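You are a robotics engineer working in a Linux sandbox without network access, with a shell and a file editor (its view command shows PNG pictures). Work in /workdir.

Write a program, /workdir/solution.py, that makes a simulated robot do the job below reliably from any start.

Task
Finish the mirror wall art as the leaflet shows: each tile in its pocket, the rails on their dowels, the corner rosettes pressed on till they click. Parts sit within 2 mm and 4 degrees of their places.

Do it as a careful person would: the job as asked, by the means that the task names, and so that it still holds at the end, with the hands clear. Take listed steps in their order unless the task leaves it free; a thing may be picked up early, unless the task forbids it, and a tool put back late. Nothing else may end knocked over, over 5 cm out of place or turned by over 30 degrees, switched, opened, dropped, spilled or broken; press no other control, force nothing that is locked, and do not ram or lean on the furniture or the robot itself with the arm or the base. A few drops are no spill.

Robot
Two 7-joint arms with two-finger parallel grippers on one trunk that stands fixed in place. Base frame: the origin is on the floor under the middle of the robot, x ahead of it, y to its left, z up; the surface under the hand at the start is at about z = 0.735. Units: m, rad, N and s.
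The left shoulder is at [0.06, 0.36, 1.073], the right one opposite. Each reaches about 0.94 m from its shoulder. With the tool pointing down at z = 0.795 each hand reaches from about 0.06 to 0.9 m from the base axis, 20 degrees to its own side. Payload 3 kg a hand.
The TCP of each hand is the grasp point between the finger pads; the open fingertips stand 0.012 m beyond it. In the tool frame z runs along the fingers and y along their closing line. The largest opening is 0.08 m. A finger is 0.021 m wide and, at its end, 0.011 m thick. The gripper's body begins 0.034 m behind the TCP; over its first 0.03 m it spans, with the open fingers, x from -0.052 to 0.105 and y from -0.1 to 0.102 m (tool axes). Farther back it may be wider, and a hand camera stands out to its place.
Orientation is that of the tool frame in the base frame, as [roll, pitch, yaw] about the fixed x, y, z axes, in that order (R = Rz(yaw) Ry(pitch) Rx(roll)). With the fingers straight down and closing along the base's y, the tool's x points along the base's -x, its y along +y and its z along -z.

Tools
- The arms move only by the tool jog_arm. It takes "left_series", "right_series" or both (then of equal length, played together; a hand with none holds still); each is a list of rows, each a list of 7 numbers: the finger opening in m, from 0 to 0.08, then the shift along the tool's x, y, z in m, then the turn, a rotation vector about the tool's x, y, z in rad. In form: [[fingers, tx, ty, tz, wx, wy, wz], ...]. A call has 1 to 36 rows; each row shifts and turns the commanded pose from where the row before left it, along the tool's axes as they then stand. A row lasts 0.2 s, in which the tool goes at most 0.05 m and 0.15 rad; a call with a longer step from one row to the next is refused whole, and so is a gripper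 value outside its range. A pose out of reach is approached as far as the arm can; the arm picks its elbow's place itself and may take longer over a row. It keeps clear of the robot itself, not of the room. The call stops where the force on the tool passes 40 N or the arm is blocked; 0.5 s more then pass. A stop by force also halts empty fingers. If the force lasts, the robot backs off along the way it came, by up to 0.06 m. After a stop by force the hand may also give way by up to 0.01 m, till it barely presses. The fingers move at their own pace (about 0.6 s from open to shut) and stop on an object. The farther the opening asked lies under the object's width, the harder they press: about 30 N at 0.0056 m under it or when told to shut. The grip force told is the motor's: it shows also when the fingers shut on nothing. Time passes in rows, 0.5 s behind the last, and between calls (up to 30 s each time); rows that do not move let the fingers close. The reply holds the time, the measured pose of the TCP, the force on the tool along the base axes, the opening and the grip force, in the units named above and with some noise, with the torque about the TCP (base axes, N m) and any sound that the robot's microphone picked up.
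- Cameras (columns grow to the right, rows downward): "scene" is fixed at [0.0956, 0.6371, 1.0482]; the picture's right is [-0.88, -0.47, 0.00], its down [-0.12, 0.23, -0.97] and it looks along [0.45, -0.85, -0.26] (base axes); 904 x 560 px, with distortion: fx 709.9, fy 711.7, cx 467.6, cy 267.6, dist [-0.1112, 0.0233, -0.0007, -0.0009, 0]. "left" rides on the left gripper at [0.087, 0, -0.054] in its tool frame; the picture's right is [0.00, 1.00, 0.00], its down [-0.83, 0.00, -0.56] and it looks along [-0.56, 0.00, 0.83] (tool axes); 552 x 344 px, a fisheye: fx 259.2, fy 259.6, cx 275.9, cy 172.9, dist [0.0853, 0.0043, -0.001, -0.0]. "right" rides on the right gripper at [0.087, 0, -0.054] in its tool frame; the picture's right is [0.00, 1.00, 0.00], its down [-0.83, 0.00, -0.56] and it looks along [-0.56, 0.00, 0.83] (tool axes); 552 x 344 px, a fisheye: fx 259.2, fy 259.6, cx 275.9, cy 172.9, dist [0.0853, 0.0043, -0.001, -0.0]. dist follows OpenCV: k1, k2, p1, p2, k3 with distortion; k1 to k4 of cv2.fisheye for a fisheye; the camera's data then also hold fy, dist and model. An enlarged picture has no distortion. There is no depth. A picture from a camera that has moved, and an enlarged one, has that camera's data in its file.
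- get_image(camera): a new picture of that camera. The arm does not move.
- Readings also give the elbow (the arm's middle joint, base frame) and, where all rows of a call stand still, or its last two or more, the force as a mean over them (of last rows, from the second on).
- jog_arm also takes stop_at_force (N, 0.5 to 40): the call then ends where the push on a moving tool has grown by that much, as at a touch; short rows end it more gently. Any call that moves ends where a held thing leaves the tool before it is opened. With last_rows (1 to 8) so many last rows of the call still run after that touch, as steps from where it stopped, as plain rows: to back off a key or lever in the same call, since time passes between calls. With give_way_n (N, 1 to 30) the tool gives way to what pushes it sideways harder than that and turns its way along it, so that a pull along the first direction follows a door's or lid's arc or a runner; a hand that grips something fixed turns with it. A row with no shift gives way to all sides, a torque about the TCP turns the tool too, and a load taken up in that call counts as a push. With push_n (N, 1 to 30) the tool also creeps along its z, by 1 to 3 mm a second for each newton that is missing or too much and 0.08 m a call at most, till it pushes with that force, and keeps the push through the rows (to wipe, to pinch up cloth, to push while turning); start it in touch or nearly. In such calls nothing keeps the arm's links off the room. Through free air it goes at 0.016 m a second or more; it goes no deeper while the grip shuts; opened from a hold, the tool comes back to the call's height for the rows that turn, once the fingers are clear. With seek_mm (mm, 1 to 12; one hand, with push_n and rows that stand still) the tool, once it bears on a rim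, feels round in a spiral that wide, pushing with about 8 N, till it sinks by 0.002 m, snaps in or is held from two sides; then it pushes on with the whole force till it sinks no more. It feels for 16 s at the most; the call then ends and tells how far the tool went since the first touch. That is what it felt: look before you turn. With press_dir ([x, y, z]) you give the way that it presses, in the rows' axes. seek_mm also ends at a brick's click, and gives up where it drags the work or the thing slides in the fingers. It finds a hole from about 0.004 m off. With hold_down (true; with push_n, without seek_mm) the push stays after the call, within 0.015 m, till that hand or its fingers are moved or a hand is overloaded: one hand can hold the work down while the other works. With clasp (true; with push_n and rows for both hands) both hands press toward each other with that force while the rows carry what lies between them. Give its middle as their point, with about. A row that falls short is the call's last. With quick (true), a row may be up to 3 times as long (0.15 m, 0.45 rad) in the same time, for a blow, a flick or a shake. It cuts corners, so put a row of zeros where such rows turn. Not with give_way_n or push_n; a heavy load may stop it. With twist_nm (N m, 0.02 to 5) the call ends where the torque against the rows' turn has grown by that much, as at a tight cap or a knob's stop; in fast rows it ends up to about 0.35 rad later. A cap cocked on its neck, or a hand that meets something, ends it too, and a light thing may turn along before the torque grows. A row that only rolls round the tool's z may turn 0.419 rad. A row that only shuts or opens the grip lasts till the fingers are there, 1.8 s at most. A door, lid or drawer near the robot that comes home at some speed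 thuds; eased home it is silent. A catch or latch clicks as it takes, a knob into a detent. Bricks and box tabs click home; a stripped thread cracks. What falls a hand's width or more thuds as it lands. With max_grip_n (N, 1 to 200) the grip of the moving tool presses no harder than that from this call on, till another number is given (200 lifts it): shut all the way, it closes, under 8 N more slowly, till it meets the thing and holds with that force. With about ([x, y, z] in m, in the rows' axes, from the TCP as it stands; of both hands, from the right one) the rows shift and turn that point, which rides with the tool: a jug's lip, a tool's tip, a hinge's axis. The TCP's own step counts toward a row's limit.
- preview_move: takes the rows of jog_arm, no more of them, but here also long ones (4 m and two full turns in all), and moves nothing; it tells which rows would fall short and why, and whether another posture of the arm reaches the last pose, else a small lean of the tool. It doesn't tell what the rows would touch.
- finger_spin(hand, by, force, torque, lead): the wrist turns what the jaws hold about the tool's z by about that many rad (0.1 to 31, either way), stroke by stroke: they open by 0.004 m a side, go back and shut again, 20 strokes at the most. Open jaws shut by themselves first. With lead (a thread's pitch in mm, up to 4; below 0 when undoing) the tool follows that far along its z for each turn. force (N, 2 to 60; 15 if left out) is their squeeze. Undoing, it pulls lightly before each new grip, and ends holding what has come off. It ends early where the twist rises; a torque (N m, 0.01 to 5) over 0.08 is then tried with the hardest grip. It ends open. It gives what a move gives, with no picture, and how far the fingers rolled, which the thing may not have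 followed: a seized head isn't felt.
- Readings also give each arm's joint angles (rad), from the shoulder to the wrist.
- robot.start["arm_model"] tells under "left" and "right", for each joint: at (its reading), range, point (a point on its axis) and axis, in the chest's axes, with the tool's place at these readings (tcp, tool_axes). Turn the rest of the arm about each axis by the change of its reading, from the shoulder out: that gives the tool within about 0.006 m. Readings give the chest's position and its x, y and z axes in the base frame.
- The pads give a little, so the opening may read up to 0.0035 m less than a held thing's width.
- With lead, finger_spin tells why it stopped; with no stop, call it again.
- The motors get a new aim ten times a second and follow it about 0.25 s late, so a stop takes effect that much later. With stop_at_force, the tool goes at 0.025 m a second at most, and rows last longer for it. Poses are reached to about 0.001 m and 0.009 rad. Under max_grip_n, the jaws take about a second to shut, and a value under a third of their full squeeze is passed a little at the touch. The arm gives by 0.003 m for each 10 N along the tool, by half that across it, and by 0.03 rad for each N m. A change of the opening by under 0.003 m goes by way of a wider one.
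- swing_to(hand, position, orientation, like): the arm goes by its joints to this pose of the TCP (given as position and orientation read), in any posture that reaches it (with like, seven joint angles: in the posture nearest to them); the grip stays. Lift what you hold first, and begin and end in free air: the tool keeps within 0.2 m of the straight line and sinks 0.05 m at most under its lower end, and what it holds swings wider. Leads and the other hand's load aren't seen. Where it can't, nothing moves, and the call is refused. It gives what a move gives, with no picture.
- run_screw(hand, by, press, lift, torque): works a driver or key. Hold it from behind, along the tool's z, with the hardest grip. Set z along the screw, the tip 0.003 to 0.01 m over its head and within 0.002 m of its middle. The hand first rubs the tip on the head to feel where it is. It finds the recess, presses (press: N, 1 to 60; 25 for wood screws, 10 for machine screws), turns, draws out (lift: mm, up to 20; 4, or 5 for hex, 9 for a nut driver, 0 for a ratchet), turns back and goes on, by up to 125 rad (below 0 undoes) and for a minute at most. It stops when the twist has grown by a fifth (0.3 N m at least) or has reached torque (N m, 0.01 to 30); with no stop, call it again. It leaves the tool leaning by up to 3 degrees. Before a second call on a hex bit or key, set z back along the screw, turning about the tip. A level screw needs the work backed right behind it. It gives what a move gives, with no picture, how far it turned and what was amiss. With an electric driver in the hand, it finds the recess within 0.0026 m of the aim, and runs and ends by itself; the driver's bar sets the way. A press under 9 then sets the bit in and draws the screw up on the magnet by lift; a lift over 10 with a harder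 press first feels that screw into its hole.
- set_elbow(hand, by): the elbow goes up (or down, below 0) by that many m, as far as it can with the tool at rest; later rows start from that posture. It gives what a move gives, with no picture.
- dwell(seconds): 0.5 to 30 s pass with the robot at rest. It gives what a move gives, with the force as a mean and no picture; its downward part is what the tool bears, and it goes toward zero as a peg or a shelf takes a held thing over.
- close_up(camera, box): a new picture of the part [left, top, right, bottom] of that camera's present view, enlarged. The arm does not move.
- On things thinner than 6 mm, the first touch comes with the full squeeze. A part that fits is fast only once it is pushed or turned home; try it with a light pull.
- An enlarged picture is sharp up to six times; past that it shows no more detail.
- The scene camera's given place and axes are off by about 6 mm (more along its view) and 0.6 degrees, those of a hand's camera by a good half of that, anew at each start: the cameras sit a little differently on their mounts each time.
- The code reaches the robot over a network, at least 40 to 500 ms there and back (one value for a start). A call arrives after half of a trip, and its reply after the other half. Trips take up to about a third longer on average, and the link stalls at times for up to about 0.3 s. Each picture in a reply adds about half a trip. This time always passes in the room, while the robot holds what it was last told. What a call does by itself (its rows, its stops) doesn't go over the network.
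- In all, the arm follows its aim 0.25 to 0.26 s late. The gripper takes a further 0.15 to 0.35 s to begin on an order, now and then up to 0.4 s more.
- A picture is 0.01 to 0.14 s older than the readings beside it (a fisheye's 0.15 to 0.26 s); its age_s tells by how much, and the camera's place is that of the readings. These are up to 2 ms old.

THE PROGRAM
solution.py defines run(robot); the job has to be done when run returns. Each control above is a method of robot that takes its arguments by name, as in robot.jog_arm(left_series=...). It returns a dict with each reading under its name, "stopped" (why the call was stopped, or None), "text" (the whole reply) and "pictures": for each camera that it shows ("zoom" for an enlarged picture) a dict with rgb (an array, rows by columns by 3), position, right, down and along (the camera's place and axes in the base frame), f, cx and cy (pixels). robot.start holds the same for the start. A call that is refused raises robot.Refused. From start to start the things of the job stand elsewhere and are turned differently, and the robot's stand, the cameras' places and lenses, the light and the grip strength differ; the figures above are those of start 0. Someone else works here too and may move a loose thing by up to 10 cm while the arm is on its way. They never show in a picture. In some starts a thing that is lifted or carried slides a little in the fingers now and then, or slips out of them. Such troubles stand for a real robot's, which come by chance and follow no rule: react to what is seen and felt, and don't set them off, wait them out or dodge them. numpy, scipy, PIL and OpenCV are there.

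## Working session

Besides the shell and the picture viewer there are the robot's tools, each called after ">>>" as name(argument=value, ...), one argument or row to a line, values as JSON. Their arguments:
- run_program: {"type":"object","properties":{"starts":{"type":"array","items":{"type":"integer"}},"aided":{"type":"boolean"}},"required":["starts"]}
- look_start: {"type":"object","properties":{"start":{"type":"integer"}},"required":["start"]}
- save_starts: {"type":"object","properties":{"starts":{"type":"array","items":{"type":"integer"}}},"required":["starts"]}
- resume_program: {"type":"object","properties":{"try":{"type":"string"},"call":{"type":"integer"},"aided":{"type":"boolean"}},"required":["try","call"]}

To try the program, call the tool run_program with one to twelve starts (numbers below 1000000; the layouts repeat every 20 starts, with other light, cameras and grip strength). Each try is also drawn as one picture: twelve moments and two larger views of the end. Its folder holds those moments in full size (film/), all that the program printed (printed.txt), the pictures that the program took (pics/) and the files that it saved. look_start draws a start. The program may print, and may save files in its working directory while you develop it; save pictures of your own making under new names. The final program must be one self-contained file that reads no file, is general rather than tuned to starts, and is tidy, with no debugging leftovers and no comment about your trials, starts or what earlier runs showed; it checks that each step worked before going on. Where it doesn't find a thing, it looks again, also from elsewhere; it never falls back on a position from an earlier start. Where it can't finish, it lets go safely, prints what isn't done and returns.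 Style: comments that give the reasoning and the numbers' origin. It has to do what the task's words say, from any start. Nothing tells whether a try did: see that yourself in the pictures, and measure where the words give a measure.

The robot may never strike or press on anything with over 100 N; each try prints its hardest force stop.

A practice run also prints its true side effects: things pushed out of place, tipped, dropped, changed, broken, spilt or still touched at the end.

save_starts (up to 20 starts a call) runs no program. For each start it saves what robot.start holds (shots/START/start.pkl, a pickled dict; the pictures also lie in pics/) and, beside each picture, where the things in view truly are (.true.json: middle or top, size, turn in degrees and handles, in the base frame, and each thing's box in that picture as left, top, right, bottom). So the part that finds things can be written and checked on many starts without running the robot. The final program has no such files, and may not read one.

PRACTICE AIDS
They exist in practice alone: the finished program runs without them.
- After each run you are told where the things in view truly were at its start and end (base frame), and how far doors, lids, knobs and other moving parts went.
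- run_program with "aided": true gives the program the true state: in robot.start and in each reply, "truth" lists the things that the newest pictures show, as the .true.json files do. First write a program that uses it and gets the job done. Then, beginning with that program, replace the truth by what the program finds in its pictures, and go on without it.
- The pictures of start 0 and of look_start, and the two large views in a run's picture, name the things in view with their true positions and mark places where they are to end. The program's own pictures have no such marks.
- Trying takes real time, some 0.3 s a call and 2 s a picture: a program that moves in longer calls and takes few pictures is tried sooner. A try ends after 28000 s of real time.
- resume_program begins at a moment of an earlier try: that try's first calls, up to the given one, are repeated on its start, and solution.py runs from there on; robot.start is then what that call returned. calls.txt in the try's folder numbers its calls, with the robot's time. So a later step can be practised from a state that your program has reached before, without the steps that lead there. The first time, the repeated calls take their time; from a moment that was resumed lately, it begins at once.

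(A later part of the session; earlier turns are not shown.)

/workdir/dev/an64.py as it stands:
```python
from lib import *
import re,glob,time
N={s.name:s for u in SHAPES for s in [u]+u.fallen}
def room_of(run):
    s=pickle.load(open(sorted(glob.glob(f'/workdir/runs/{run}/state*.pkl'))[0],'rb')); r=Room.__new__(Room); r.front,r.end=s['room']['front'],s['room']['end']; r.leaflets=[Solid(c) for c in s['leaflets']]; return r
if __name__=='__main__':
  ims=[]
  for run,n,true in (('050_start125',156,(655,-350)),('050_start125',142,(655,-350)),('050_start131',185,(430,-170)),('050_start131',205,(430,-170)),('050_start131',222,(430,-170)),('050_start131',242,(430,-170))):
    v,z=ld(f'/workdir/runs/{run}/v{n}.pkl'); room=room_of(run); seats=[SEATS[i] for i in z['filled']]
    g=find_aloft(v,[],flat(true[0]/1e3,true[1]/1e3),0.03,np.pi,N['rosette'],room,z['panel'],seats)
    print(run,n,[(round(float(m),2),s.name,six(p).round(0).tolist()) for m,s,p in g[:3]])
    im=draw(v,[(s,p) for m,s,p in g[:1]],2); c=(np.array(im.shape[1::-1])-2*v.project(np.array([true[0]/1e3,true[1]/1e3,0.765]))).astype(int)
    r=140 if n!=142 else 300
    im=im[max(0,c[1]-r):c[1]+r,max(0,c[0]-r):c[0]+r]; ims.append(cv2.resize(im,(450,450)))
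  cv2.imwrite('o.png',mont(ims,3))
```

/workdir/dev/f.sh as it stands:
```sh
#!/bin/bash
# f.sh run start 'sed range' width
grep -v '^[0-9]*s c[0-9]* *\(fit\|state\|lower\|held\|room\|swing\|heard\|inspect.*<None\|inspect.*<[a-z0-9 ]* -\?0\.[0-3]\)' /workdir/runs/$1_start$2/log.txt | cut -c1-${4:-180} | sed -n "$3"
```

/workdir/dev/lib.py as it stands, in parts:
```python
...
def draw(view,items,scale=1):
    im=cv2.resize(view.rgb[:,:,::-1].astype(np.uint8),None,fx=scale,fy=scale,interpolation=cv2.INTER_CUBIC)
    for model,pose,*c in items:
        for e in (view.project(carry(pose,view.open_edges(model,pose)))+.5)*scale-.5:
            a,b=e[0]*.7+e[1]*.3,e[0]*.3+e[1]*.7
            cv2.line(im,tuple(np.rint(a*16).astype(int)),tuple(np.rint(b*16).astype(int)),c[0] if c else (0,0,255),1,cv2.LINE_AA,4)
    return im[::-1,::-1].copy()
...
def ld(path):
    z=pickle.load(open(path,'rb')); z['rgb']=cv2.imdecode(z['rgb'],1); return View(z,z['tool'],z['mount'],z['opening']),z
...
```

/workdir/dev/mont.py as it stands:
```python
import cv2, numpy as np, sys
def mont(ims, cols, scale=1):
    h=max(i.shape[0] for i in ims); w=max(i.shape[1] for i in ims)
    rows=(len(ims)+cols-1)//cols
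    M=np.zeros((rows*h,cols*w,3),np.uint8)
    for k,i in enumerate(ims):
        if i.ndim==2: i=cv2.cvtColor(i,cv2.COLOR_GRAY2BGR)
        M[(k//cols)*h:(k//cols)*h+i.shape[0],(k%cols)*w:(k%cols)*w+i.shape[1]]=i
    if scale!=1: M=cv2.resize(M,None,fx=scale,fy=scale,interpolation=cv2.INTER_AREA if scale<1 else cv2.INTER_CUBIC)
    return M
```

```bash
cd /workdir/dev; cat lib.py | head -80; cat > an70.py <<'E'
from an64 import *
ims=[]
g=N['gold tile 58 x 24']
for n in (55,56,64,65,66,67,85,86,87):
    v,z=ld(f'/workdir/runs/055_start135/v{n}.pkl')
    im=draw(v,[],1)
    ims.append(im)
cv2.imwrite('o.png',mont(ims,3))
E
python3 an70.py
```

```text
import glob,os,sys,pickle
_src=''.join(open(f).read() for f in sorted(glob.glob('/workdir/src/[a-y]_*.py')))
open('/workdir/dev/_lib.py','w').write(_src+'\nSHAPES=list(dict.fromkeys(seat.shape for seat in SEATS))\n')
from _lib import *
import sv
from mont import mont
def mk(z,mount=None):
    cam=frame(z['position'],turn(turn_of(np.c_[z['right'],z['down'],z['along']])))
    return View(z,cam@inverse(MOUNT),MOUNT.copy() if mount is None else mount,0.08)
def draw(view,items,scale=1):
    im=cv2.resize(view.rgb[:,:,::-1].astype(np.uint8),None,fx=scale,fy=scale,interpolation=cv2.INTER_CUBIC)
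    for model,pose,*c in items:
        for e in (view.project(carry(pose,view.open_edges(model,pose)))+.5)*scale-.5:
            a,b=e[0]*.7+e[1]*.3,e[0]*.3+e[1]*.7
            cv2.line(im,tuple(np.rint(a*16).astype(int)),tuple(np.rint(b*16).astype(int)),c[0] if c else (0,0,255),1,cv2.LINE_AA,4)
    return im[::-1,::-1].copy()
STARTS=[0,1,3,8,22,24,25,26,27,29,31,32,33,34,35,36]
def ld(path):
    z=pickle.load(open(path,'rb')); z['rgb']=cv2.imdecode(z['rgb'],1); return View(z,z['tool'],z['mount'],z['opening']),z
def six(T): return np.r_[T[:3,3]*1e3,np.degrees(turn_of(T))].round(2)
```

View /workdir/dev/o.png

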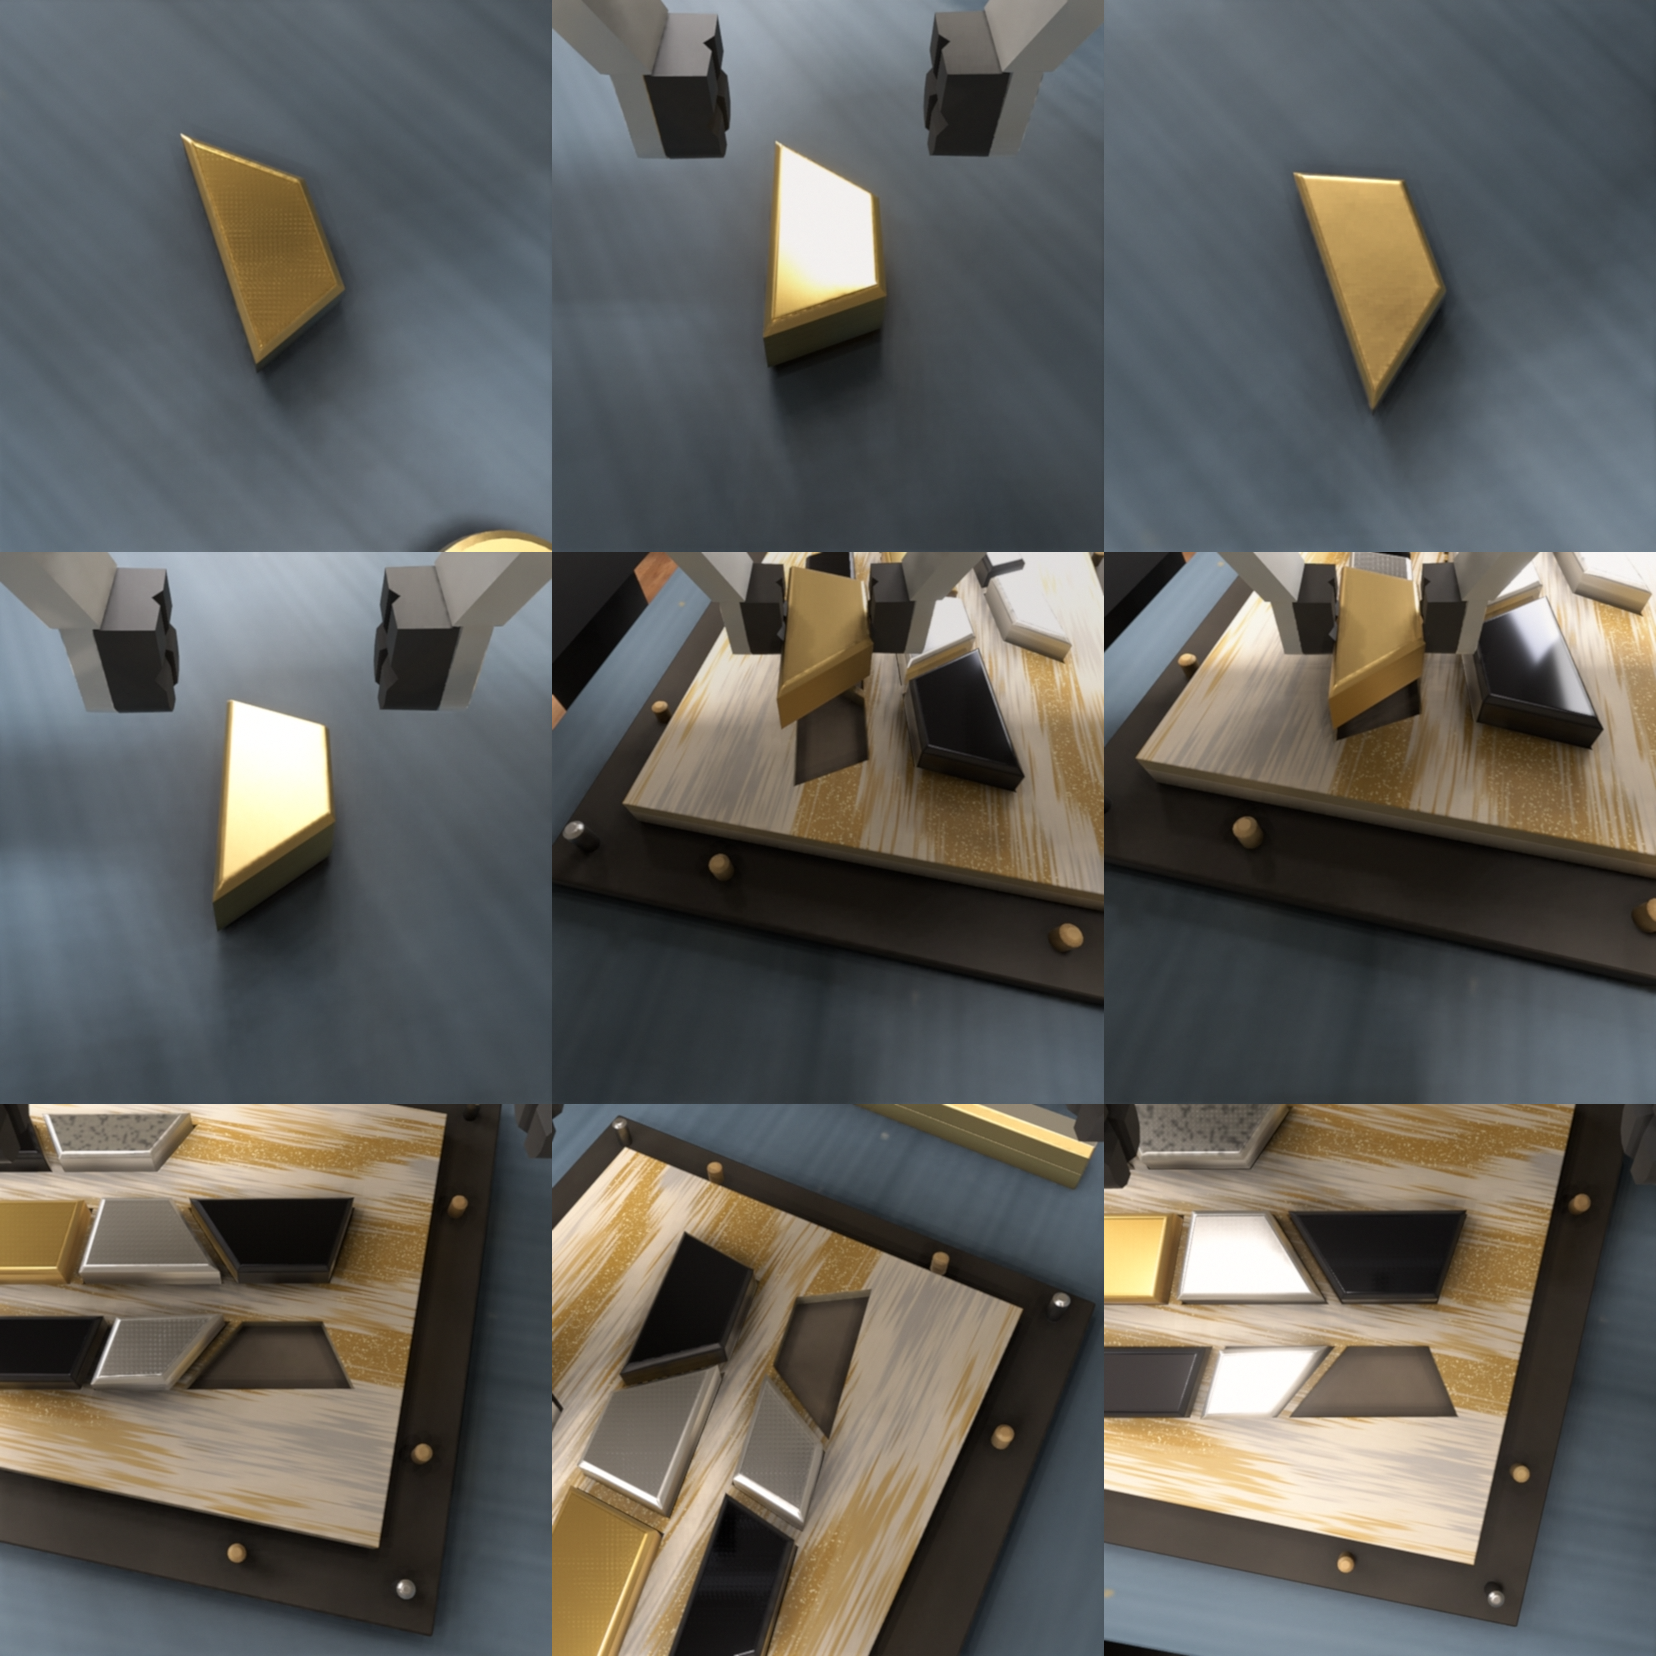

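```bash
cd /workdir; cat src/f_plan.py
```

```text
# ---------------------------------------------------------------- planning

HOVER = 0.03                                       # the last look before a grasp is from this far above it
# Fingertips above a part's foot: as low as the panel's face and the rails allow when the part is seated.
TIPS = {"tile": 6.8 * MM, "rail": 13.6 * MM, "rosette": 24 * MM}
# The grips (yaw, place along it, lean) from which a fallen part is stood up. A rail is taken off its middle, to leave
# room for the other hand. A rosette has to be turned by up to 1.2 rad, and the hand can lean from -0.5 to 0.9 rad.
TURNING = {"rail": [(0, -60, 0), (np.pi, 60, 0)], "rosette": [(0, 5, 0.8), (np.pi, 5, -0.35)]}
SLIDING = 0.55                                     # friction of the parts on the table, felt while dragging one


def tips_down(yaw, bearing, lean):
    """A leaning tool whose shut fingers have the middle of their lowest edge at the origin."""
    tool = hand_pose((0, 0, 0), yaw, toward(bearing, lean))
    tips = carry(tool, np.vstack([pad.corners for pad in finger_solids(0)[:2]]))
    return shifted(tool, -tips[tips[:, 2] < tips[:, 2].min() + 0.1 * MM].mean(0))


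@functools.lru_cache
def grips(shape, ferrying=False, aloft=False):
    """The tool's poses in a part's frame, each with a cost. The fingers close across the parallel sides.

    For reach the hand may lean, best with the camera's side raised. A part that is only moved on the
    table may be taken lower down and at more of a slant.
    """
    yaws = np.arange(0, 2 * np.pi, np.pi if shape.period else np.pi / 8)
    alongs = {"tile": (5,), "rail": (12, 24, 45, 65) if ferrying else (12, 24), "rosette": ()}[shape.kind]
    leans = np.arange(-4, 7) / 8 if ferrying else (0, 0.25) if shape.kind == "tile" else (0, 0.25, 0.5)
    choices, found = itertools.product(yaws, [0, *alongs, *-np.array(alongs)], leans), []
    tips = 3 * MM if ferrying and not aloft and shape.kind != "rosette" else TIPS[shape.kind]
    if shape.upright is not shape:
        choices, tips = choices if ferrying else TURNING[shape.kind], 7 * MM
    for yaw, along, lean in choices:
        tool = hand_pose((along * MM * bool(shape.period), 0, 0), yaw, toward(yaw + np.pi, lean))
        tool = shifted(tool, UP * (tips - carry(tool, finger_solids(0)[0].corners)[:, 2].min()))
        if clearance([solid.at(tool) for solid in HAND], [shape.hull], 3 * MM) >= 3 * MM:
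            found.append((3 * abs(along) * MM / shape.radius + (3 if shape.kind == "tile" else 1) * abs(lean), tool))
    return found


class Bench:
    """What is known of the table, and the ways to move in it. Nothing in here moves the robot."""

    def __init__(self, arms):
        self.arms = arms
        self.pillars = [column(arm.shoulder + ring(circle(0.08, 8), 0), 0, arm.shoulder[2] + 0.07) for arm in arms]
        self.room = self.panel = None
        self.things, self.filled = [], []
        self.setbacks = 0                          # since a part last went in

    def empty(self):
        return [seat for seat in SEATS if seat not in self.filled]

    def fixtures(self):
        return [self.room.wall] + self.room.leaflets + self.pillars

    def loose(self, but=None):
        return [thing.solid for thing in self.things if thing is not but]

    def built(self):
        """The panel and the parts on it."""
        return ([solid.at(self.panel) for solid in PANEL.solids] +
                [seat.shape.hull.at(self.panel @ seat.pose) for seat in self.filled])

    def obstacles(self, but=None):
        return self.fixtures() + self.loose(but) + self.built() + [self.room.slab]

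    def margin(self, solids, obstacles):
        """The room to spare, up to 4 mm. The arm is good to 1.5 mm; wall and leaflets are known to 3 mm."""
        return min(clearance(solids, self.fixtures(), 8.5 * MM) - 3 * MM, clearance(solids, obstacles, 5.5 * MM)) - 1.5 * MM

    def route(self, arm, start, goal, thing=None, held=None):
        """Up, across and down, or None if there is no room. The hand turns on the way, or else at a place
        where it can: at either end, in the open, or drawn back from between the leaflets."""
        body, obstacles = HAND + finger_solids(OPEN) + ([thing.shape.hull.at(held)] if thing else []), self.obstacles(thing)

        def room(poses):
            return min(clearance([solid.at(pose) for solid in body], obstacles, 0.012) for pose in poses)

        ends = first, last = [shifted(pose, UP * max(0.0, CRUISE - min(solid.at(pose).box[0][2] for solid in body)))
                              for pose in (start, goal)]
        height, strain = max(first[2, 3], last[2, 3]), max(0.1, *map(arm.strain, ends))
        places = [last[:3, 3], first[:3, 3], (first + last)[:3, 3] / 2, (0.42, -0.2, height + 0.03)]
        places += [end[:3, 3] - 0.2 * heading(bearing) for end in ends if end[0, 3] > 0.5 for bearing in (0, 0.35, -0.35)]
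        best, chosen, most = -np.inf, None, room(ends)
        for stops in [[]] + [[frame((*place[:2], max(height, place[2])), end[:3, :3]) for end in ends] for place in places]:
            poses = arm.along([first, *stops, last])
            spare = room(poses)
            score = spare - 0.016 * np.clip(max(map(arm.strain, poses)) - strain, 0, 0.5)
            if spare > min(4 * MM, most - 1 * MM) and score > best + 1 * MM:
                best, chosen = score, [first, *stops, last, goal]
            if best >= most:
                break
        return chosen

    def retreat(self, arm, pose):
        """The way from a pose back to the stage, where the arm can change its posture."""
        return self.route(arm, pose, arm.stage(pose))

    def leeway(self, arm, way, postures=None):
        """The room that the arm's links have to spare on a way: from its present posture, or from each of others."""
        if postures is None:
            return self.leeway(arm, [arm.pose, *way], arm.joints[None])[0]
        return arm.linkage.play(postures, arm.along(way), self.obstacles(arm.load))

    def vantages(self, arm, target, radius, yaw=None):
        """Poses from which the camera has a thing of this size in sight, the nearest and steepest first."""
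        yaw, obstacles = arm.bearing(target) if yaw is None else yaw, self.obstacles()
        for farther, (by, pitch) in itertools.product((0, 0.06, 0.14), (
                (0, 0.3), (0.6, 0.1), (-0.6, 0.1), (0, 0.0), (1.3, 0.1), (-1.3, 0.1), (0, 0.65), (0, -0.25),
                (2.2, 0.0), (0, 1.0), (1.0, 1.0))):
            pose = camera_pose(target, 0.15 + radius + farther, yaw + by, pitch)
            if arm.strain(pose) < 0.1 and clearance(hand_solids(pose, OPEN), obstacles, 0.015) >= 0.015:
                yield pose

    def picks(self, arm, thing, pose, ferrying=False):
        """The ways to take a thing that stands at a pose, as (cost, grip, opening), the best first."""
        found, obstacles = [], self.obstacles(thing)
        for cost, grip in grips(thing.shape, ferrying, thing.aloft):
            strain = arm.strain(pose @ grip)
            for spare in (12 * MM, 6 * MM, 4 * MM) if strain < 1 else ():
                opening = thing.shape.width + spare
                margin = self.margin(hand_solids(pose @ grip, opening), obstacles)
                if margin > 0:
                    found.append((cost + strain - (margin + spare / 3) / (4 * MM), grip, opening))
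                    break
        return sorted(found, key=lambda item: item[0])

    def onto_seats(self, arm, thing, pose):
        """The ways from a pose straight to an empty seat, as (cost, grip, opening, goal, seat), the best first."""
        shape, ways, obstacles = thing.shape, [], self.loose(thing) + [self.room.slab]
        seats = [seat for seat in self.empty() if seat.shape is shape]
        for (cost, grip, opening), seat, yaw in itertools.product(
                self.picks(arm, thing, pose), seats, np.arange(0, 6.28, shape.period or np.pi / 4)):
            goal = self.panel @ seat.pose @ flat(0, 0, yaw, 0)
            strain, turning = arm.strain(goal @ grip), abs(arm.wrist_yaw(goal @ grip) - arm.wrist_yaw(pose @ grip))
            if strain < 1:
                ways.append((cost + strain + 0.1 * turning, grip, opening, goal, seat))
        found = []
        for cost, grip, opening, goal, seat in sorted(ways, key=lambda item: item[0]):
            margin = self.margin(hand_solids(goal @ grip, shape.width + 5 * MM), obstacles)
            if margin > 0:
                found.append((cost - margin / (4 * MM), grip, opening, goal, seat))
            if len(found) >= 12:
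                break
        return sorted(found, key=lambda item: item[0])

    def on_table(self, thing, pose):
        """Whether the thing would stand well within the table's edges and off everything else."""
        hull = thing.shape.hull.at(pose)
        return (self.room.has(self.room.inland, carry(pose, 0.7 * thing.shape.corners)).all() and
                clearance([hull], self.fixtures() + self.loose(thing) + self.built(), 0.012) >= 0.012)

    def handy(self, thing, pose):
        """Whether from there one of the arms takes the thing to a seat, or stands it up, with ease."""
        def strains(arm):
            if thing.fallen:
                return (arm.strain(pose @ grip) for _, grip, _ in self.picks(arm, thing, pose))
            return (max(arm.strain(pose @ grip), arm.strain(goal @ grip))
                    for _, grip, _, goal, _ in self.onto_seats(arm, thing, pose))

        return self.on_table(thing, pose) and any(strain < 0.3 for arm in self.arms for strain in strains(arm))

    def onto_table(self, arm, thing, picks, righting):
        """The ways to put a thing on the table, the nearest first; they have no seat.

        Unless the thing is righted on the way, the place has to be a handy one.
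        """
        obstacles, turned = self.obstacles(thing), thing.shape.righting if righting else np.eye(4)
        spots = [thing.pose[:2, 3], *itertools.product(np.arange(0.26, 0.68, 0.04), np.arange(-0.5, 0.25, 0.04))]
        yaws = yaw_of(thing.pose) + np.array([0, 1, -1, 2, -2, 3, -3, 4]) * np.pi / 4
        for spot, yaw in itertools.product(sorted(spots, key=lambda spot: apart(spot, thing.spot)), yaws) if picks else ():
            goal = flat(*spot, yaw) @ turned
            if not self.on_table(thing, goal):
                continue
            ways = [(cost, grip, opening, goal, None) for cost, grip, opening in picks if arm.strain(goal @ grip) < 0.3
                    and self.margin(hand_solids(goal @ grip, opening), obstacles) > 0]
            if ways and (righting or self.handy(thing, goal)):
                yield ways[0]

    def passes(self, giver, taker, thing):
        """The ways to turn a fallen rail by a quarter about its length, as (the giver's way, the taker's way).

        One hand can't, for its lower finger would end under the rail. So two meet in the air before the
        chest, the rail level between them, each leaning by half the turn and with its camera outward.
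        """
        turned = inverse(thing.shape.righting)
        for cost, grip, opening in self.picks(giver, thing, thing.pose):
            other = turned @ flat(0, 0, np.pi, 0) @ grip
            onward = next(self.onto_table(taker, thing, [(cost, other, 0.035)], True), None)
            for x in np.roll((0.5, 0.46, 0.53), self.setbacks) if onward else ():
                meeting = flat(x, 0.02, -np.sign(grip[0, 3]) * giver.mirror * np.pi / 2, 0.9)
                meeting = meeting @ frame(axes=turn(-turn_of(turned) / 2))
                if self.route(taker, meeting @ other, onward[3] @ other, thing, inverse(other)):
                    yield (cost, grip, opening, meeting, None), onward

    def touches(self, arm, thing, way, lean):
        """The ways to set the fingertips' lowest edge to a thing for a pull, as (tool, opening).

        For a pull square to a long side, open fingers hook behind that side. Otherwise shut fingers press
        on the top, behind its middle, since the table's friction tips the thing forward.
        Leaning by over 0.8 rad the fingers slide on a rail's top, so they then bear on the bevel behind it.
        """
        shape, opening = thing.shape, 0.0
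        top, share = carry(thing.pose, UP * shape.height), np.sin(way - yaw_of(thing.pose))
        back = yaw_of(thing.pose) - np.sign(share) * np.pi / 2
        tools = [tips_down(yaw, back, lean) for yaw in (back, back + np.pi)]
        if shape.period and abs(share) > 0.99:
            spots = [top + heading(back) * (shape.width / 2 + by) - UP * 7 * MM for by in (3 * MM, 0.5 * MM) if lean < 1]
            opening = 0.03 if shape.kind == "rail" else 8 * MM
        elif shape.kind == "rail":
            behind = SLIDING * shape.height * abs(share) - 4.5 * MM        # the force's line stays well within the foot
            edge = top + heading(back) * behind if lean < 0.8 else top + heading(back) * 7.5 * MM - UP * 1.5 * MM
            spots = [edge + thing.pose[:3, 0] * along for along in (0, 0.04, -0.04, 0.065, -0.065)]
        else:
            spots = [top - heading(way) * (4 * MM if shape.kind == "tile" else 7 * MM)]
            tools = [tips_down(yaw, yaw + quarter * np.pi / 2, lean)
                     for quarter in (2, 0, 1, 3) for yaw in arm.bearing(top) + np.arange(24) * np.pi / 12]
        tools = [shifted(tool, spot) for spot in spots for tool in tools]
        return [(tool, opening) for tool in tools if self.can_pull(arm, thing, tool, opening)]

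    def can_pull(self, arm, thing, tool, opening):
        """A pull is a last resort, so the hand may pass 2.5 mm from the wall and 5 mm from loose things,
        and the fingers 1 mm nearer still."""
        solids = [solid.at(tool) for solid in HAND + finger_solids(opening, -1 * MM)]
        return (arm.strain(tool) < 1 and self.margin(solids, self.obstacles(thing)) > -2 * MM and
                clearance(solids, self.loose(thing) + self.built(), 5 * MM) >= 5 * MM)

    def drags(self, arm, thing):
        """Ways to pull a thing toward the open, as (tool, opening, shift).

        First come those to a handy place, then those to where it can be grasped, then any that gains ground
        or gets it off something that it lies against.
        Pressing fingers may slide, so a hook counts threefold, and each new try begins with another lean.
        """
        shape, pose, obstacles = thing.shape, thing.pose, self.fixtures() + self.loose(thing) + self.built()
        inward = (0.45, -0.15, TABLE) - pose[:3, 3]
        pulls = itertools.product(np.arange(16) * 22.5 - 180, (0.1, 0.075, 0.05, 0.03))
        leans = 0.2, 0.45, 0.1, 0.3, 0.6, 0.7
        if shape.kind == "rail":
            inward, leans = pose[:3, 1] * (pose[:3, 1] @ inward), (0.3, 0.5, 0.7, 0.85, 0.95, 1.05)
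            # Pressing fingers slide off the narrow top when they have gone about 20 mm across.
            pulls = [(side * angle, length) for side in (1, -1) for angle, length in (
                (90, 0.1), (90, 0.075), (90, 0.05), (90, 0.03), (35, 0.04), (145, 0.04), (15, 0.075), (165, 0.075))]
        pulls = [(yaw_of(pose) + np.radians(angle), length, 3 if abs(angle) == 90 else 1) for angle, length in pulls]
        pulls.sort(key=lambda pull: -pull[2] * pull[1] * heading(pull[0]) @ inward)
        touches = functools.cache(functools.partial(self.touches, arm, thing))

        def steps(way, length):
            return np.outer(np.arange(length, 0.005, -0.01), heading(way))

        def gap(*shifts):
            return clearance([shape.hull.at(shifted(pose, shift)) for shift in shifts], obstacles, 0.02)

        @functools.cache
        def rank(way, length):
            end = shifted(pose, length * heading(way))
            if gap(*steps(way, length)) < min(4 * MM, gap(0) + 1 * MM):
                return None
            if self.handy(thing, end):
                return 0
            gains = heading(way) @ inward > 0 or gap(length * heading(way)) > gap(0) + 0.01
            if not gains or end[0, 3] < self.room.front + 0.025:
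                return None
            return 1 if any(self.picks(hand, thing, end, True) for hand in self.arms) else 2

        for best, (way, length, _), lean in itertools.product(range(3), pulls, np.roll(leans, -self.setbacks)):
            for tool, opening in touches(way, lean) if rank(way, length) == best else ():
                if all(self.can_pull(arm, thing, shifted(tool, step), opening) for step in steps(way, length)):
                    yield tool, opening, length * heading(way)
                    break
```

```bash
cd /workdir; cat dev/trace.py | cut -c1-220; cat dev/xdrop4.py | cut -c1-200; cat runs/055_start137/printed.txt | head -30 | cut -c1-200
```

```text
# ======== development tracing (not part of the final program)
import pickle,time
_T=[0.0]; _N=[0]; _C=[0]
def _f(x):
    if isinstance(x,np.ndarray): return (np.r_[x[:3,3]*1e3,np.degrees(yaw_of(x))].round(1).tolist() if x.shape==(4,4) else x.round(3).tolist())
    if isinstance(x,(float,np.floating)): return round(float(x),3)
    if isinstance(x,Thing): return f"<{x.shape and x.shape.name} {x.match:.2f} {x.spot[:2].round(3).tolist()}>"
    if isinstance(x,Seat): return f"seat{SEATS.index(x)}"
    if isinstance(x,Shape): return x.name
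    if isinstance(x,Arm): return x.side
    if isinstance(x,View): return f"v{x.n}"
    if isinstance(x,Model): return 'panel'
    if isinstance(x,(list,tuple)): return [_f(y) for y in x[:7]]
    if isinstance(x,Solid): return 's'
    return x
def log(*a):
    with open('log.txt','a') as f: print(f"{_T[0]:.0f}s c{_C[0]}",*[_f(x) for x in a],file=f)
def six(T): return np.r_[T[:3,3]*1e3,np.degrees(turn_of(T))].round(1).tolist()
_look=Arm.look
def look(self,points=None):
    v=_look(self,points); _N[0]+=1; v.n=_N[0]; _C[0]+=1
    pickle.dump(dict(rgb=cv2.imencode('.png',v.rgb.astype(np.uint8))[1],f=v.f,cx=v.centre[0]+.5,cy=v.centre[1]+.5,tool=v.tool,mount=v.mount,opening=v.opening,held=self.held if self.load else None,panel=_J[0].panel,filled
    return v
Arm.look=look
_read=Arm.read
def read(self,reply):
    _read(self,reply); _T[0]=reply['time']; self.reply=reply
    if reply.get('truth'): _TR[0]=reply['truth']
    if reply is not self.robot.start: _C[0]+=1
    if reply.get('stopped') and 'changed by as much' not in reply['stopped']: log('   STOP',reply['stopped'][:150],self.pose,self.opening)
    with open('joints.txt','a') as f: print(_C[0],round(_T[0]),self.side,_f(self.pose),reply[self.side+'_joint angles'],reply[self.side+'_elbow'],file=f)
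    if reply.get('heard'): log('   heard',reply['heard'])
_TR=[None]
Arm.read=read
_cf=Arm.can_follow
def can_follow(self,goals):
    rob=self.robot; got=[]
    class P:
        Refused=rob.Refused
        def preview_move(s,**k):
            try: r=rob.preview_move(**k)
            except Exception as e: got.append(str(e)); raise
            got.append(r['text']); return r
    self.robot=P()
    try: r=_cf(self,goals)
    finally: self.robot=rob
    _C[0]+=1
    if not r: log('   cannot follow',self.side,goals[-1],got[0][:260].replace('\n',' '))
    return r
Arm.can_follow=can_follow
_lower=Arm.lower
def lower(self,depth,force,step=MM):
    z=self.position[2]; r=_lower(self,depth,force,step); log('    lower',round(depth*1e3,1),force,'->',r,round((z-self.position[2])*1e3,1),self.reply[self.side+'_ft_force']); return r
Arm.lower=lower
_fit=fit_pose; _Q=[0]
def fit_pose(view,model,pose,*a,**k):
    p,m=_fit(view,model,pose,*a,**k)
    if not _Q[0]: log('    fit',view,model,m,six(inverse(pose)@p))
    return p,m
_search=search
def search(*a,**k):
    _Q[0]+=1
    try: return _search(*a,**k)
    finally: _Q[0]-=1
_J=[None]
def _wrap(name,before=True,after=None):
    old=getattr(Job,name)
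    def new(self,*a,**k):
        _J[0]=self
        if before: log(name,*a)
        try: r=old(self,*a,**k)
        except Trouble as t:
            if name in('mount_next','survey','free_hands'): log('TROUBLE',str(t))
            raise
        if after: after(self,r,*a)
        return r
    setattr(Job,name,new)
def _dump(j,r):
    log(' room',j.room.front,j.room.end,len(j.room.leaflets),j.panel,' '.join(_f(t) for t in j.things if t.match>0.4),len(j.things))
    pickle.dump(dict(panel=j.panel,end=j.room.end,inland=np.packbits(j.room.inland),leaflets=[l.corners for l in j.room.leaflets],things=[([(m,s.name,p) for m,s,p in t.guesses],t.solid.corners) for t in j.things]),open(f
_wrap('survey',after=_dump); _wrap('mount_next',False); _wrap('free_hands',False)
_wrap('inspect',False,lambda j,r,t:log(' inspect',f'v{_N[0]}',t,t.settled,t.pose if t.pose is not None else '',[(round(float(m),2),s.name) for m,s,_ in t.guesses[1:2]]))
_wrap('calibrate',False,lambda j,r,a:log(' mount',a,six(inverse(MOUNT)@a.mount)))
_wrap('take',after=lambda j,r,arm,*a:log('  held',six(arm.held)[:3],'lean',np.linalg.norm(yaw_and_lean(arm.pose)[1]),arm.opening,arm.reply[arm.side+'_grip_force']))
_wrap('push_home',False,lambda j,r,a,seat,goal:log('  push',r,six(inverse(goal)@a.pose@a.held)))
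_wrap('check',False,lambda j,r,*a:log('  check',j.filled[-1:],r))
for _n in ('insert','set_down','drag'): _wrap(_n)

def _state(j):
    def arm(a): return dict(mount=None if a.mount is MOUNT else a.mount,reply={k:v for k,v in a.reply.items() if k!='pictures'},grip=a.grip)
    r=j.room
    return dict(start={k:v for k,v in j.arms[0].robot.start.items()},panel=j.panel,filled=[SEATS.index(s) for s in j.filled],surveys=j.surveys,working=j.working.side,
        left=arm(j.arms[1]),right=arm(j.arms[0]),room={k:(np.packbits(v) if getattr(v,'dtype',0)==bool else v) for k,v in r.__dict__.items() if k not in('wall','slab','leaflets')},
        leaflets=[l.corners for l in r.leaflets],wall=r.wall.corners,
        things=[([(m,s.name,p) for m,s,p in t.guesses],t.solid.corners,t.settled,t.looks,t.match,t.shape and t.shape.name,t.pose) for t in j.things],c=_C[0],n=_N[0])
_mn=Job.mount_next
def _mount_next(self):
    s=_state(self)
    if not os.path.exists('start.pkl'): pickle.dump(s['start'],open('start.pkl','wb'))
    del s['start']; pickle.dump(s,open(f'state{_C[0]}.pkl','wb')); log('state',len(self.filled))
    return _mn(self)
import os
Job.mount_next=_mount_next
_sw=Arm.swing
def swing(self,stage,posture):
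    q=self.joints; _sw(self,stage,posture); log('   swing',np.round(q,1).tolist(),'->',np.round(self.joints,1).tolist(),'off',np.abs(self.joints-posture).max())
Arm.swing=swing
_re=Arm.raise_elbow
def raise_elbow(self):
    q=self.joints; _re(self); log('   RAISE ELBOW',np.round(q,1).tolist(),'->',np.round(self.joints,1).tolist())
Arm.raise_elbow=raise_elbow
_fo=Job.follow
_lw=Job.leeway; _LW=[1]
def leeway(self,arm,way,postures=None):
    r=_lw(self,arm,way,postures); _LW[0]=np.max(r); return r
Job.leeway=leeway
def follow(self,arm,goal,rest=2):
    _fo(self,arm,goal,rest)
    if _LW[0]<0.003: log('   follow leeway',_LW[0],arm.joints.round(1),'miss',np.linalg.norm(arm.position-goal[:3,3])*1e3)
Job.follow=follow

_park=Job.park
def park(self,arm): log('  park',arm); _park(self,arm)
Job.park=park
# dev: drops shortly after lift-off, to practise the recovery
_TODO={'rail':[0,1,0,0,1,0],'rosette':[1,1,0,1,0,1]}
_ins=Job.insert
def _truth(arm,kind):
    r=arm.robot.get_image(camera='scene')
    return [(t['centre'],t['yaw'],t['tilt']) for t in r.get('truth',[]) if kind in t['name']]
def insert(self,arm,seat,goal):
    todo=_TODO.get(seat.shape.kind)
    if not todo or not todo.pop(0): return _ins(self,arm,seat,goal)
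    thing=arm.load; rng=np.random.default_rng(int(abs(arm.position[0])*1e6))
    top=shifted(goal@inverse(arm.held),UP*(CRUISE-0.01-goal[2,3])); self.worked_at+=[top[:3,3]]
    way=self.route(arm,arm.pose,top,thing,arm.held)
    if self.leeway(arm,way)<-5*MM: todo.insert(0,0); return _ins(self,arm,seat,goal)
    rows=arm.rows([g for g in way for _ in range(2)]+[way[-1]]*2,*CARRYING); k=int(rng.integers(5,10))
    for r in rows[k:]: r[0]=arm.span+.012
    arm.dropped.add(thing.sort); arm.load=None; arm.grip=arm.span+.012; arm.jog(rows)
    log('X dropped',thing,k,len(rows),self.panel,_truth(arm,seat.shape.kind))
    raise Trouble('injected drop')
Job.insert=insert
_wrap('clear_panel'); _wrap('take_over'); _wrap('grasp',False,lambda j,r,arm,*a:log('  grasped',arm,arm.opening,arm.reply['left_ft_force'],arm.reply['right_ft_force']))
_fa=find_aloft
def find_aloft(view,*a,**k):
    g=_fa(view,*a,**k); log('  aloft',view,[(round(float(m),2),s.name,six(p)) for m,s,p in g[:2]]); return g
_sv=Job.survey; _BAD=[0,0]
def survey(self):
    if len(self.filled)>_BAD[1]: _BAD[:]=[0,len(self.filled)]
    _BAD[0]+=1
    if _BAD[0]>4: self.setbacks=99; raise Trouble('dev stop')
    _sv(self)
Job.survey=survey
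# dev: log the drags
_wrap('press_along',False,lambda j,r,arm,t,s:log('  pressed',t,t.pose,arm.pose))
Looking again: the silver tile 53 x 30 has been moved.
Looking again: no part for step 2 is found.
Looking again: no part for step 3 is found.
Looking again: no part for step 3 is found.
Looking again: the silver tile 45 x 24 has been moved.
Looking again: no part for step 4 is found.
Looking again: injected drop.
Looking again: injected drop.
Looking again: injected drop.
Looking again: injected drop.
Looking again: the rosette has slipped out of the hand.
Looking again: injected drop.
Looking again: injected drop.
Looking again: the panel has moved.
Looking again: the panel has moved.
The wall art is finished.
```

```bash
cd /workdir; dev/f.sh 055 137 '1,110p' 420 | grep -v 'push True\|check.*True\|^.*insert\|grasped' | head -80; sed -n '/^def identify/,$p' src/d_survey.py | head -150
```

```text
0s c0 survey
0s c0   park left
45s c28  mount right [1.1, -1.8, -3.2, 0.1, 0.2, 0.0]
45s c28   park right
69s c41  mount left [1.0, 0.0, 7.0, 0.0, -0.4, 0.0]
93s c44  inspect v16 <silver tile 53 x 30 0.84 [0.309, -0.007]> True [308.6, -7.0, 734.7, -8.5] [[0.49, 'silver tile 50 x 30']]
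93s c44   park left
103s c47 take right <silver tile 53 x 30 0.84 [0.309, -0.007]> [0.0, 0.0, 18.8, -0.0] 0.042
110s c49 TROUBLE the silver tile 53 x 30 has been moved
114s c51 survey
163s c69  inspect v25 <black tile 61 x 30 0.89 [0.678, 0.138]> True [678.1, 138.1, 734.5, 136.9] [[0.65, 'silver tile 50 x 30']]
167s c72  inspect v26 <silver tile 50 x 30 0.85 [0.59, 0.1]> True [590.0, 99.9, 734.9, -95.5] [[0.59, 'silver tile 53 x 30']]
167s c73 take right <silver tile 50 x 30 0.85 [0.59, 0.1]> [0.0, 0.0, 18.8, -0.0] 0.042
202s c95  inspect v30 <rosette 0.90 [0.581, -0.136]> True [581.2, -135.6, 735.0, -0.0] [[0.41, 'gold tile 47 x 20']]
206s c98  inspect v31 <rosette 0.88 [0.582, -0.306]> True [582.0, -305.8, 735.1, -0.0] [[0.4, 'gold tile 47 x 20']]
209s c101  inspect v32 <rosette 0.89 [0.606, -0.246]> True [605.9, -245.6, 735.1, -0.0] [[0.4, 'gold tile 47 x 20']]
213s c104  inspect v33 <black tile 40 x 20 0.72 [0.595, -0.061]> True [595.3, -61.1, 735.1, -57.1] [[0.42, 'gold tile 47 x 20']]
218s c107  inspect v34 <rosette 0.84 [0.599, -0.375]> True [599.0, -374.9, 735.1, -0.0] [[0.41, 'gold tile 47 x 20']]
223s c110  inspect v35 <gold tile 60 x 30 0.81 [0.387, 0.085]> True [386.7, 85.3, 734.9, -116.0] [[0.49, 'black tile 61 x 30']]
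223s c111 take right <gold tile 60 x 30 0.81 [0.387, 0.085]> [0.0, 0.0, 18.8, -0.0] 0.042
257s c132  inspect v39 <gold tile 58 x 24 0.76 [0.51, 0.068]> True [510.1, 67.9, 735.0, -111.8] [[0.52, 'silver tile 45 x 24']]
260s c135  inspect v40 <gold tile 47 x 20 0.76 [0.492, 0.141]> True [491.8, 140.7, 734.8, 1.5] [[0.43, 'gold tile 58 x 24']]
264s c138  inspect v41 <black tile 55 x 24 0.70 [0.414, 0.166]> True [414.4, 166.0, 734.8, -105.5] [[0.56, 'silver tile 45 x 24']]
268s c141  inspect v42 <silver tile 57 x 20 0.82 [0.333, 0.2]> True [333.0, 200.2, 735.0, -112.4] [[0.57, 'black tile 40 x 20']]
272s c144  inspect v43 <silver tile 45 x 24 0.90 [0.556, 0.205]> True [556.1, 205.0, 735.1, 81.4] [[0.54, 'black tile 55 x 24']]
285s c153  inspect v46 <silver tile 57 x 20 0.46 [0.468, 0.311]> False [479.2, 297.5, 735.0, 44.5] [[0.43, 'silver tile 50 x 30']]
292s c159  inspect v48 <silver tile 57 x 20 0.50 [0.362, 0.385]> False [352.5, 390.8, 735.0, 176.2] [[0.47, 'silver tile 45 x 24']]
299s c165  inspect v50 <silver tile 57 x 20 0.48 [0.506, 0.388]> False [506.0, 388.6, 735.0, -176.0] [[0.41, 'black tile 40 x 20']]
305s c171  inspect v52 <silver tile 50 x 30 0.51 [0.514, 0.441]> False [506.4, 452.7, 735.0, 94.1] [[0.5, 'silver tile 45 x 24']]
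308s c175 drag right <black tile 61 x 30 0.89 [0.678, 0.138]> [682.3, 149.2, 762.3, -111.1] 0.0 [-0.035, -0.094, 0.0]
335s c199   pressed <black tile 61 x 30 1.00 [0.643, 0.045]> [642.9, 45.3, 734.5, 137.3] [647.7, 56.5, 762.6, -110.7]
340s c203  inspect v64 <black tile 61 x 30 0.74 [0.642, 0.044]> True [642.1, 43.7, 734.7, 137.4] [[0.54, 'black tile 40 x 20']]
340s c204 take right <black tile 61 x 30 0.74 [0.642, 0.044]> [0.0, 0.0, 18.8, -0.0] 0.042
367s c216   push False [1.3, 0.1, 4.7, 0.1, -0.2, 0.2]
379s c226 TROUBLE no part for step 2 is found
379s c226 survey
427s c244  inspect v76 <silver tile 53 x 30 0.82 [0.377, 0.03]> True [377.1, 29.6, 735.0, -10.5] [[0.55, 'silver tile 57 x 20']]
435s c247 take right <silver tile 53 x 30 0.82 [0.377, 0.03]> [0.0, 0.0, 18.8, -0.0] 0.042
472s c272  inspect v80 <black tile 40 x 20 0.75 [0.595, -0.06]> True [595.2, -60.5, 734.7, -57.1] [[0.44, 'gold tile 47 x 20']]
472s c273 take right <black tile 40 x 20 0.75 [0.595, -0.06]> [0.0, 0.0, 18.8, -0.0] 0.032
517s c303  inspect v84 <gold tile 58 x 24 0.83 [0.51, 0.068]> True [510.1, 68.1, 734.9, -111.7] [[0.62, 'gold tile 47 x 20']]
528s c308  inspect v85 <gold tile 47 x 20 0.77 [0.492, 0.141]> True [491.8, 140.9, 734.8, 1.5] [[0.44, 'gold tile 58 x 24']]
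536s c311 take right <gold tile 47 x 20 0.77 [0.492, 0.141]> [0.0, 0.0, 18.8, -0.0] 0.032
565s c329   park right
582s c335  inspect v89 <silver tile 57 x 20 0.50 [0.512, 0.386]> False [503.8, 389.5, 735.0, 174.4] [[0.49, 'black tile 40 x 20']]
600s c343  inspect v91 <rosette 0.86 [0.581, -0.135]> True [581.0, -135.1, 735.3, 0.0] [[0.36, 'rosette with its stem propped up']]
605s c346  inspect v92 <rosette 0.83 [0.582, -0.305]> True [581.9, -305.1, 735.0, 0.0] [[0.28, 'gold tile 58 x 24']]
608s c349  inspect v93 <rosette 0.86 [0.606, -0.245]> True [605.6, -244.7, 734.7, 0.0] [[0.3, 'gold tile 58 x 24']]
612s c352  inspect v94 <rosette 0.84 [0.599, -0.374]> True [598.6, -374.1, 735.0, -0.0] [[0.25, 'gold tile 58 x 24']]
644s c370  inspect v99 <black tile 55 x 24 0.71 [0.414, 0.165]> True [414.3, 165.5, 735.0, -105.6] [[0.41, 'silver tile 57 x 20']]
648s c373  inspect v100 <silver tile 45 x 24 0.84 [0.556, 0.205]> True [556.4, 204.9, 735.0, 81.2] [[0.45, 'black tile 55 x 24']]
652s c376  inspect v101 <silver tile 53 x 30 0.43 [0.469, 0.308]> False [459.9, 300.8, 735.0, 105.1] [[0.4, 'silver tile 57 x 20']]
656s c379 TROUBLE no part for step 3 is found
656s c379 survey
656s c379   park left
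705s c398  inspect v110 <gold tile 58 x 24 0.82 [0.51, 0.068]> True [510.2, 68.0, 734.9, -111.8] [[0.56, 'silver tile 45 x 24']]
709s c401  inspect v111 <rosette 0.88 [0.581, -0.135]> True [581.2, -135.5, 735.2, -0.0] [[0.34, 'rosette on its side']]
713s c404  inspect v112 <rosette 0.87 [0.582, -0.306]> True [581.9, -305.7, 735.2, -0.0] [[0.33, 'gold tile 58 x 24']]
716s c407  inspect v113 <rosette 0.86 [0.606, -0.245]> True [605.9, -245.3, 735.2, -0.0] [[0.29, 'gold tile 58 x 24']]
720s c410  inspect v114 <rosette 0.85 [0.599, -0.375]> True [599.0, -375.0, 735.2, -0.0] [[0.3, 'gold tile 58 x 24']]
725s c413  inspect v115 <black tile 55 x 24 0.70 [0.415, 0.166]> True [414.8, 166.0, 734.6, -105.9] [[0.59, 'silver tile 45 x 24']]
732s c419   park right
745s c423  inspect v118 <silver tile 45 x 24 0.84 [0.556, 0.205]> True [556.4, 204.8, 735.0, 81.2] [[0.45, 'black tile 55 x 24']]
750s c426  inspect v119 <black tile 55 x 24 0.43 [0.468, 0.308]> False [479.1, 296.7, 735.0, 41.5] [[0.43, 'silver tile 57 x 20']]
766s c434  inspect v121 <silver tile 45 x 24 0.52 [0.521, 0.389]> False [516.0, 386.7, 735.0, -18.5] [[0.41, 'silver tile 57 x 20']]
773s c440  inspect v123 <silver tile 45 x 24 0.54 [0.48, 0.397]> False [479.6, 397.2, 735.0, 94.7] [[0.44, 'silver tile 57 x 20']]
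784s c446  inspect v125 <silver tile 45 x 24 0.54 [0.515, 0.441]> False [515.4, 441.3, 735.0, -29.4] [[0.41, 'silver tile 57 x 20']]
789s c449 TROUBLE no part for step 3 is found
789s c449 survey
789s c449   park left
838s c468  inspect v134 <silver tile 57 x 20 0.79 [0.333, 0.2]> True [332.9, 200.4, 735.0, -112.4] [[0.48, 'silver tile 45 x 24']]
838s c469 take right <silver tile 57 x 20 0.79 [0.333, 0.2]> [0.0, 0.0, 18.8, -0.0] 0.032
874s c490  inspect v138 <black tile 55 x 24 0.70 [0.415, 0.166]> True [414.6, 165.7, 735.1, -106.0] [[0.57, 'silver tile 45 x 24']]
878s c493  inspect v139 <silver tile 45 x 24 0.90 [0.556, 0.205]> True [556.2, 205.2, 735.1, 81.4] [[0.55, 'black tile 55 x 24']]
888s c496 take right <black tile 55 x 24 0.70 [0.415, 0.166]> [0.0, 0.0, 18.8, -0.0] 0.036
927s c518  inspect v143 <gold tile 58 x 24 0.80 [0.51, 0.068]> True [510.3, 67.8, 735.0, -111.8] [[0.5, 'silver tile 45 x 24']]
927s c519 take right <gold tile 58 x 24 0.80 [0.51, 0.068]> [0.0, 0.0, 18.8, -0.0] 0.036
def identify(view, shapes, spot, radius, yaw=0.0, swing=np.pi, props=()):
    """The likeliest shapes and poses of the thing near a spot, as (match, shape, pose)."""
    found = []
    for _, group in itertools.groupby(shapes, lambda shape: (shape.kind, shape.upright is shape)):
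        for match, shape, pose in search(view, list(group), spot, radius, yaw, swing, props):
            # A short rail's edges fit a long rail as well, but a long one's fit a short rail only by two thirds.
            # So, too, the farther a part is turned over, the plainer it looks and the more things it fits.
            longer, plainer = 0.1 * (shape.upright.name == "long rail"), 0.1 * (1 - shape.fall[2, 2])
            odds = -plainer / 2 if props else longer - plainer - colour_odds(view, shape, pose)
            found.append((match + odds, shape, pose))
    return sorted(found, key=lambda item: -item[0])


def find_aloft(view, others, pose, radius, swing, sort, room, panel, seats):
    """Guesses at a part of this sort that lies on the panel, or leans on it, near a pose.

    The search passes over what could be mistaken for it: the other solids, the streaks in the panel's
    face, and the edges of the panel and of the parts in their seats, the tiles' only if it is a tile.
    """
    lines = [carry(seat.pose, seat.shape.edges) for seat in seats if seat.shape.kind != "tile" or sort.kind == "tile"]
    model = Model(np.vstack([PANEL.edges, *lines]), panel_with(seats).solids)
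    width = int(3 * MM * view.f / np.linalg.norm(view.camera[:3, 3] - panel[:3, 3])) + 1
    view.heeded[:], view.faint = room.free_of(view, view.fingers() + others, width), PANEL.faint
    for line in view.project(carry(panel, view.open_edges(model, panel))):
        cv2.line(view.heeded, *np.rint(line).astype(int), 0, width)
    props = [solid.at(panel) for solid in model.solids]
    return [(match, shape, found) for match, shape, found
            in identify(view, [sort, *sort.fallen], pose[:3, 3], radius, yaw_of(pose), swing, props)
            if match > GOOD - 0.15 and found[2, 3] > TABLE + 3 * MM]


def find_things(views, room, model, panel, shapes, known=()):
    """Explains every patch of the overviews that is neither bare table nor a known thing, the best seen first."""
    patches = []
    for view in views:
        spots = view.on_level(np.indices(view.rgb.shape[1::-1]).T, TABLE)
        free = in_sight(view) & room.free_of(view, [solid.at(panel) for solid in model.solids], 3)
        mask = ndimage.binary_fill_holes(free & ~bare_table(view, room.level, free))
        mask = cv2.morphologyEx(mask.astype(np.uint8), cv2.MORPH_OPEN, np.ones((5, 5)))
        labels, count = ndimage.label(mask)
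        cut = ndimage.binary_dilation(~in_sight(view), iterations=3, border_value=1)
        for label in range(1, count + 1):
            patch = labels == label
            slant = apart(spots[patch].mean(0), view.camera[:3, 3])
            patches.append((slant + (patch & cut).any(), view, patch, ~room.has(room.bare, spots)))
    things = list(known)
    for _, view, patch, covered in sorted(patches, key=lambda item: item[0]):
        pixel = ((view.camera[2, 3] - TABLE) / view.f / MM) ** 2           # its area on the table, in square mm
        for _ in range(4):
            for thing in things:
                if view.inside(view.project(thing.spot), -150):
                    outline = silhouette(view, thing.solid.corners)
                    patch = patch & (cv2.dilate(outline.astype(np.uint8), np.ones((9, 9))) == 0)
            labels, count = ndimage.label(cv2.morphologyEx(patch.astype(np.uint8), cv2.MORPH_OPEN, np.ones((7, 7))))
            if not count:
                break
            largest = labels == np.bincount(labels[labels > 0]).argmax()
            if largest.sum() * pixel < 250:        # under half the least tile
                break
            thing = explain(view, largest, shapes)
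            if thing.match > GOOD or (largest & covered).sum() * pixel > 100:
                things.append(thing)
            else:                                  # the halo of a glare: other views show the bare table there
                patch = patch & ~largest
    return things[len(known):]


def explain(view, patch, shapes):
    """The thing that makes a patch of pixels, or the best part of it."""
    points = view.on_level(np.argwhere(patch)[:, ::-1], TABLE + 10 * MM)
    middle, (_, axes) = points.mean(0), np.linalg.eigh(np.cov(points[:, :2].T))
    width, length = np.ptp(points[:, :2] @ axes, axis=0)
    rails = [shape for shape in shapes if shape.kind == "rail"]
    if length > 0.12 and rails:
        extra = max(0.0, width - 0.03)             # two rails may have run together
        guesses = identify(view, rails, middle, 12 * MM + extra / 2, np.arctan2(*axes[::-1, 1]), 0.06 + extra / length)
    else:
        radius = min(10 * MM + max(0.0, length - 0.07) / 2, 0.04)
        guesses = identify(view, [shape for shape in shapes if shape.kind != "rail"], middle, radius)

    def overlap(shape, pose):
        outline = silhouette(view, carry(pose, shape.corners))
        return (outline & patch).sum() / (outline | patch).sum()

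    # The other kit's parts match some edges of ours, but not their whole outline.
    guesses = sorted([(match - 0.5 * max(0.0, 0.75 - overlap(shape, pose)), shape, pose)
                      for match, shape, pose in guesses], key=lambda item: -item[0])
    return Thing(guesses, None if guesses and guesses[0][0] > GOOD else column(points, TABLE, TABLE + TALLEST))
```

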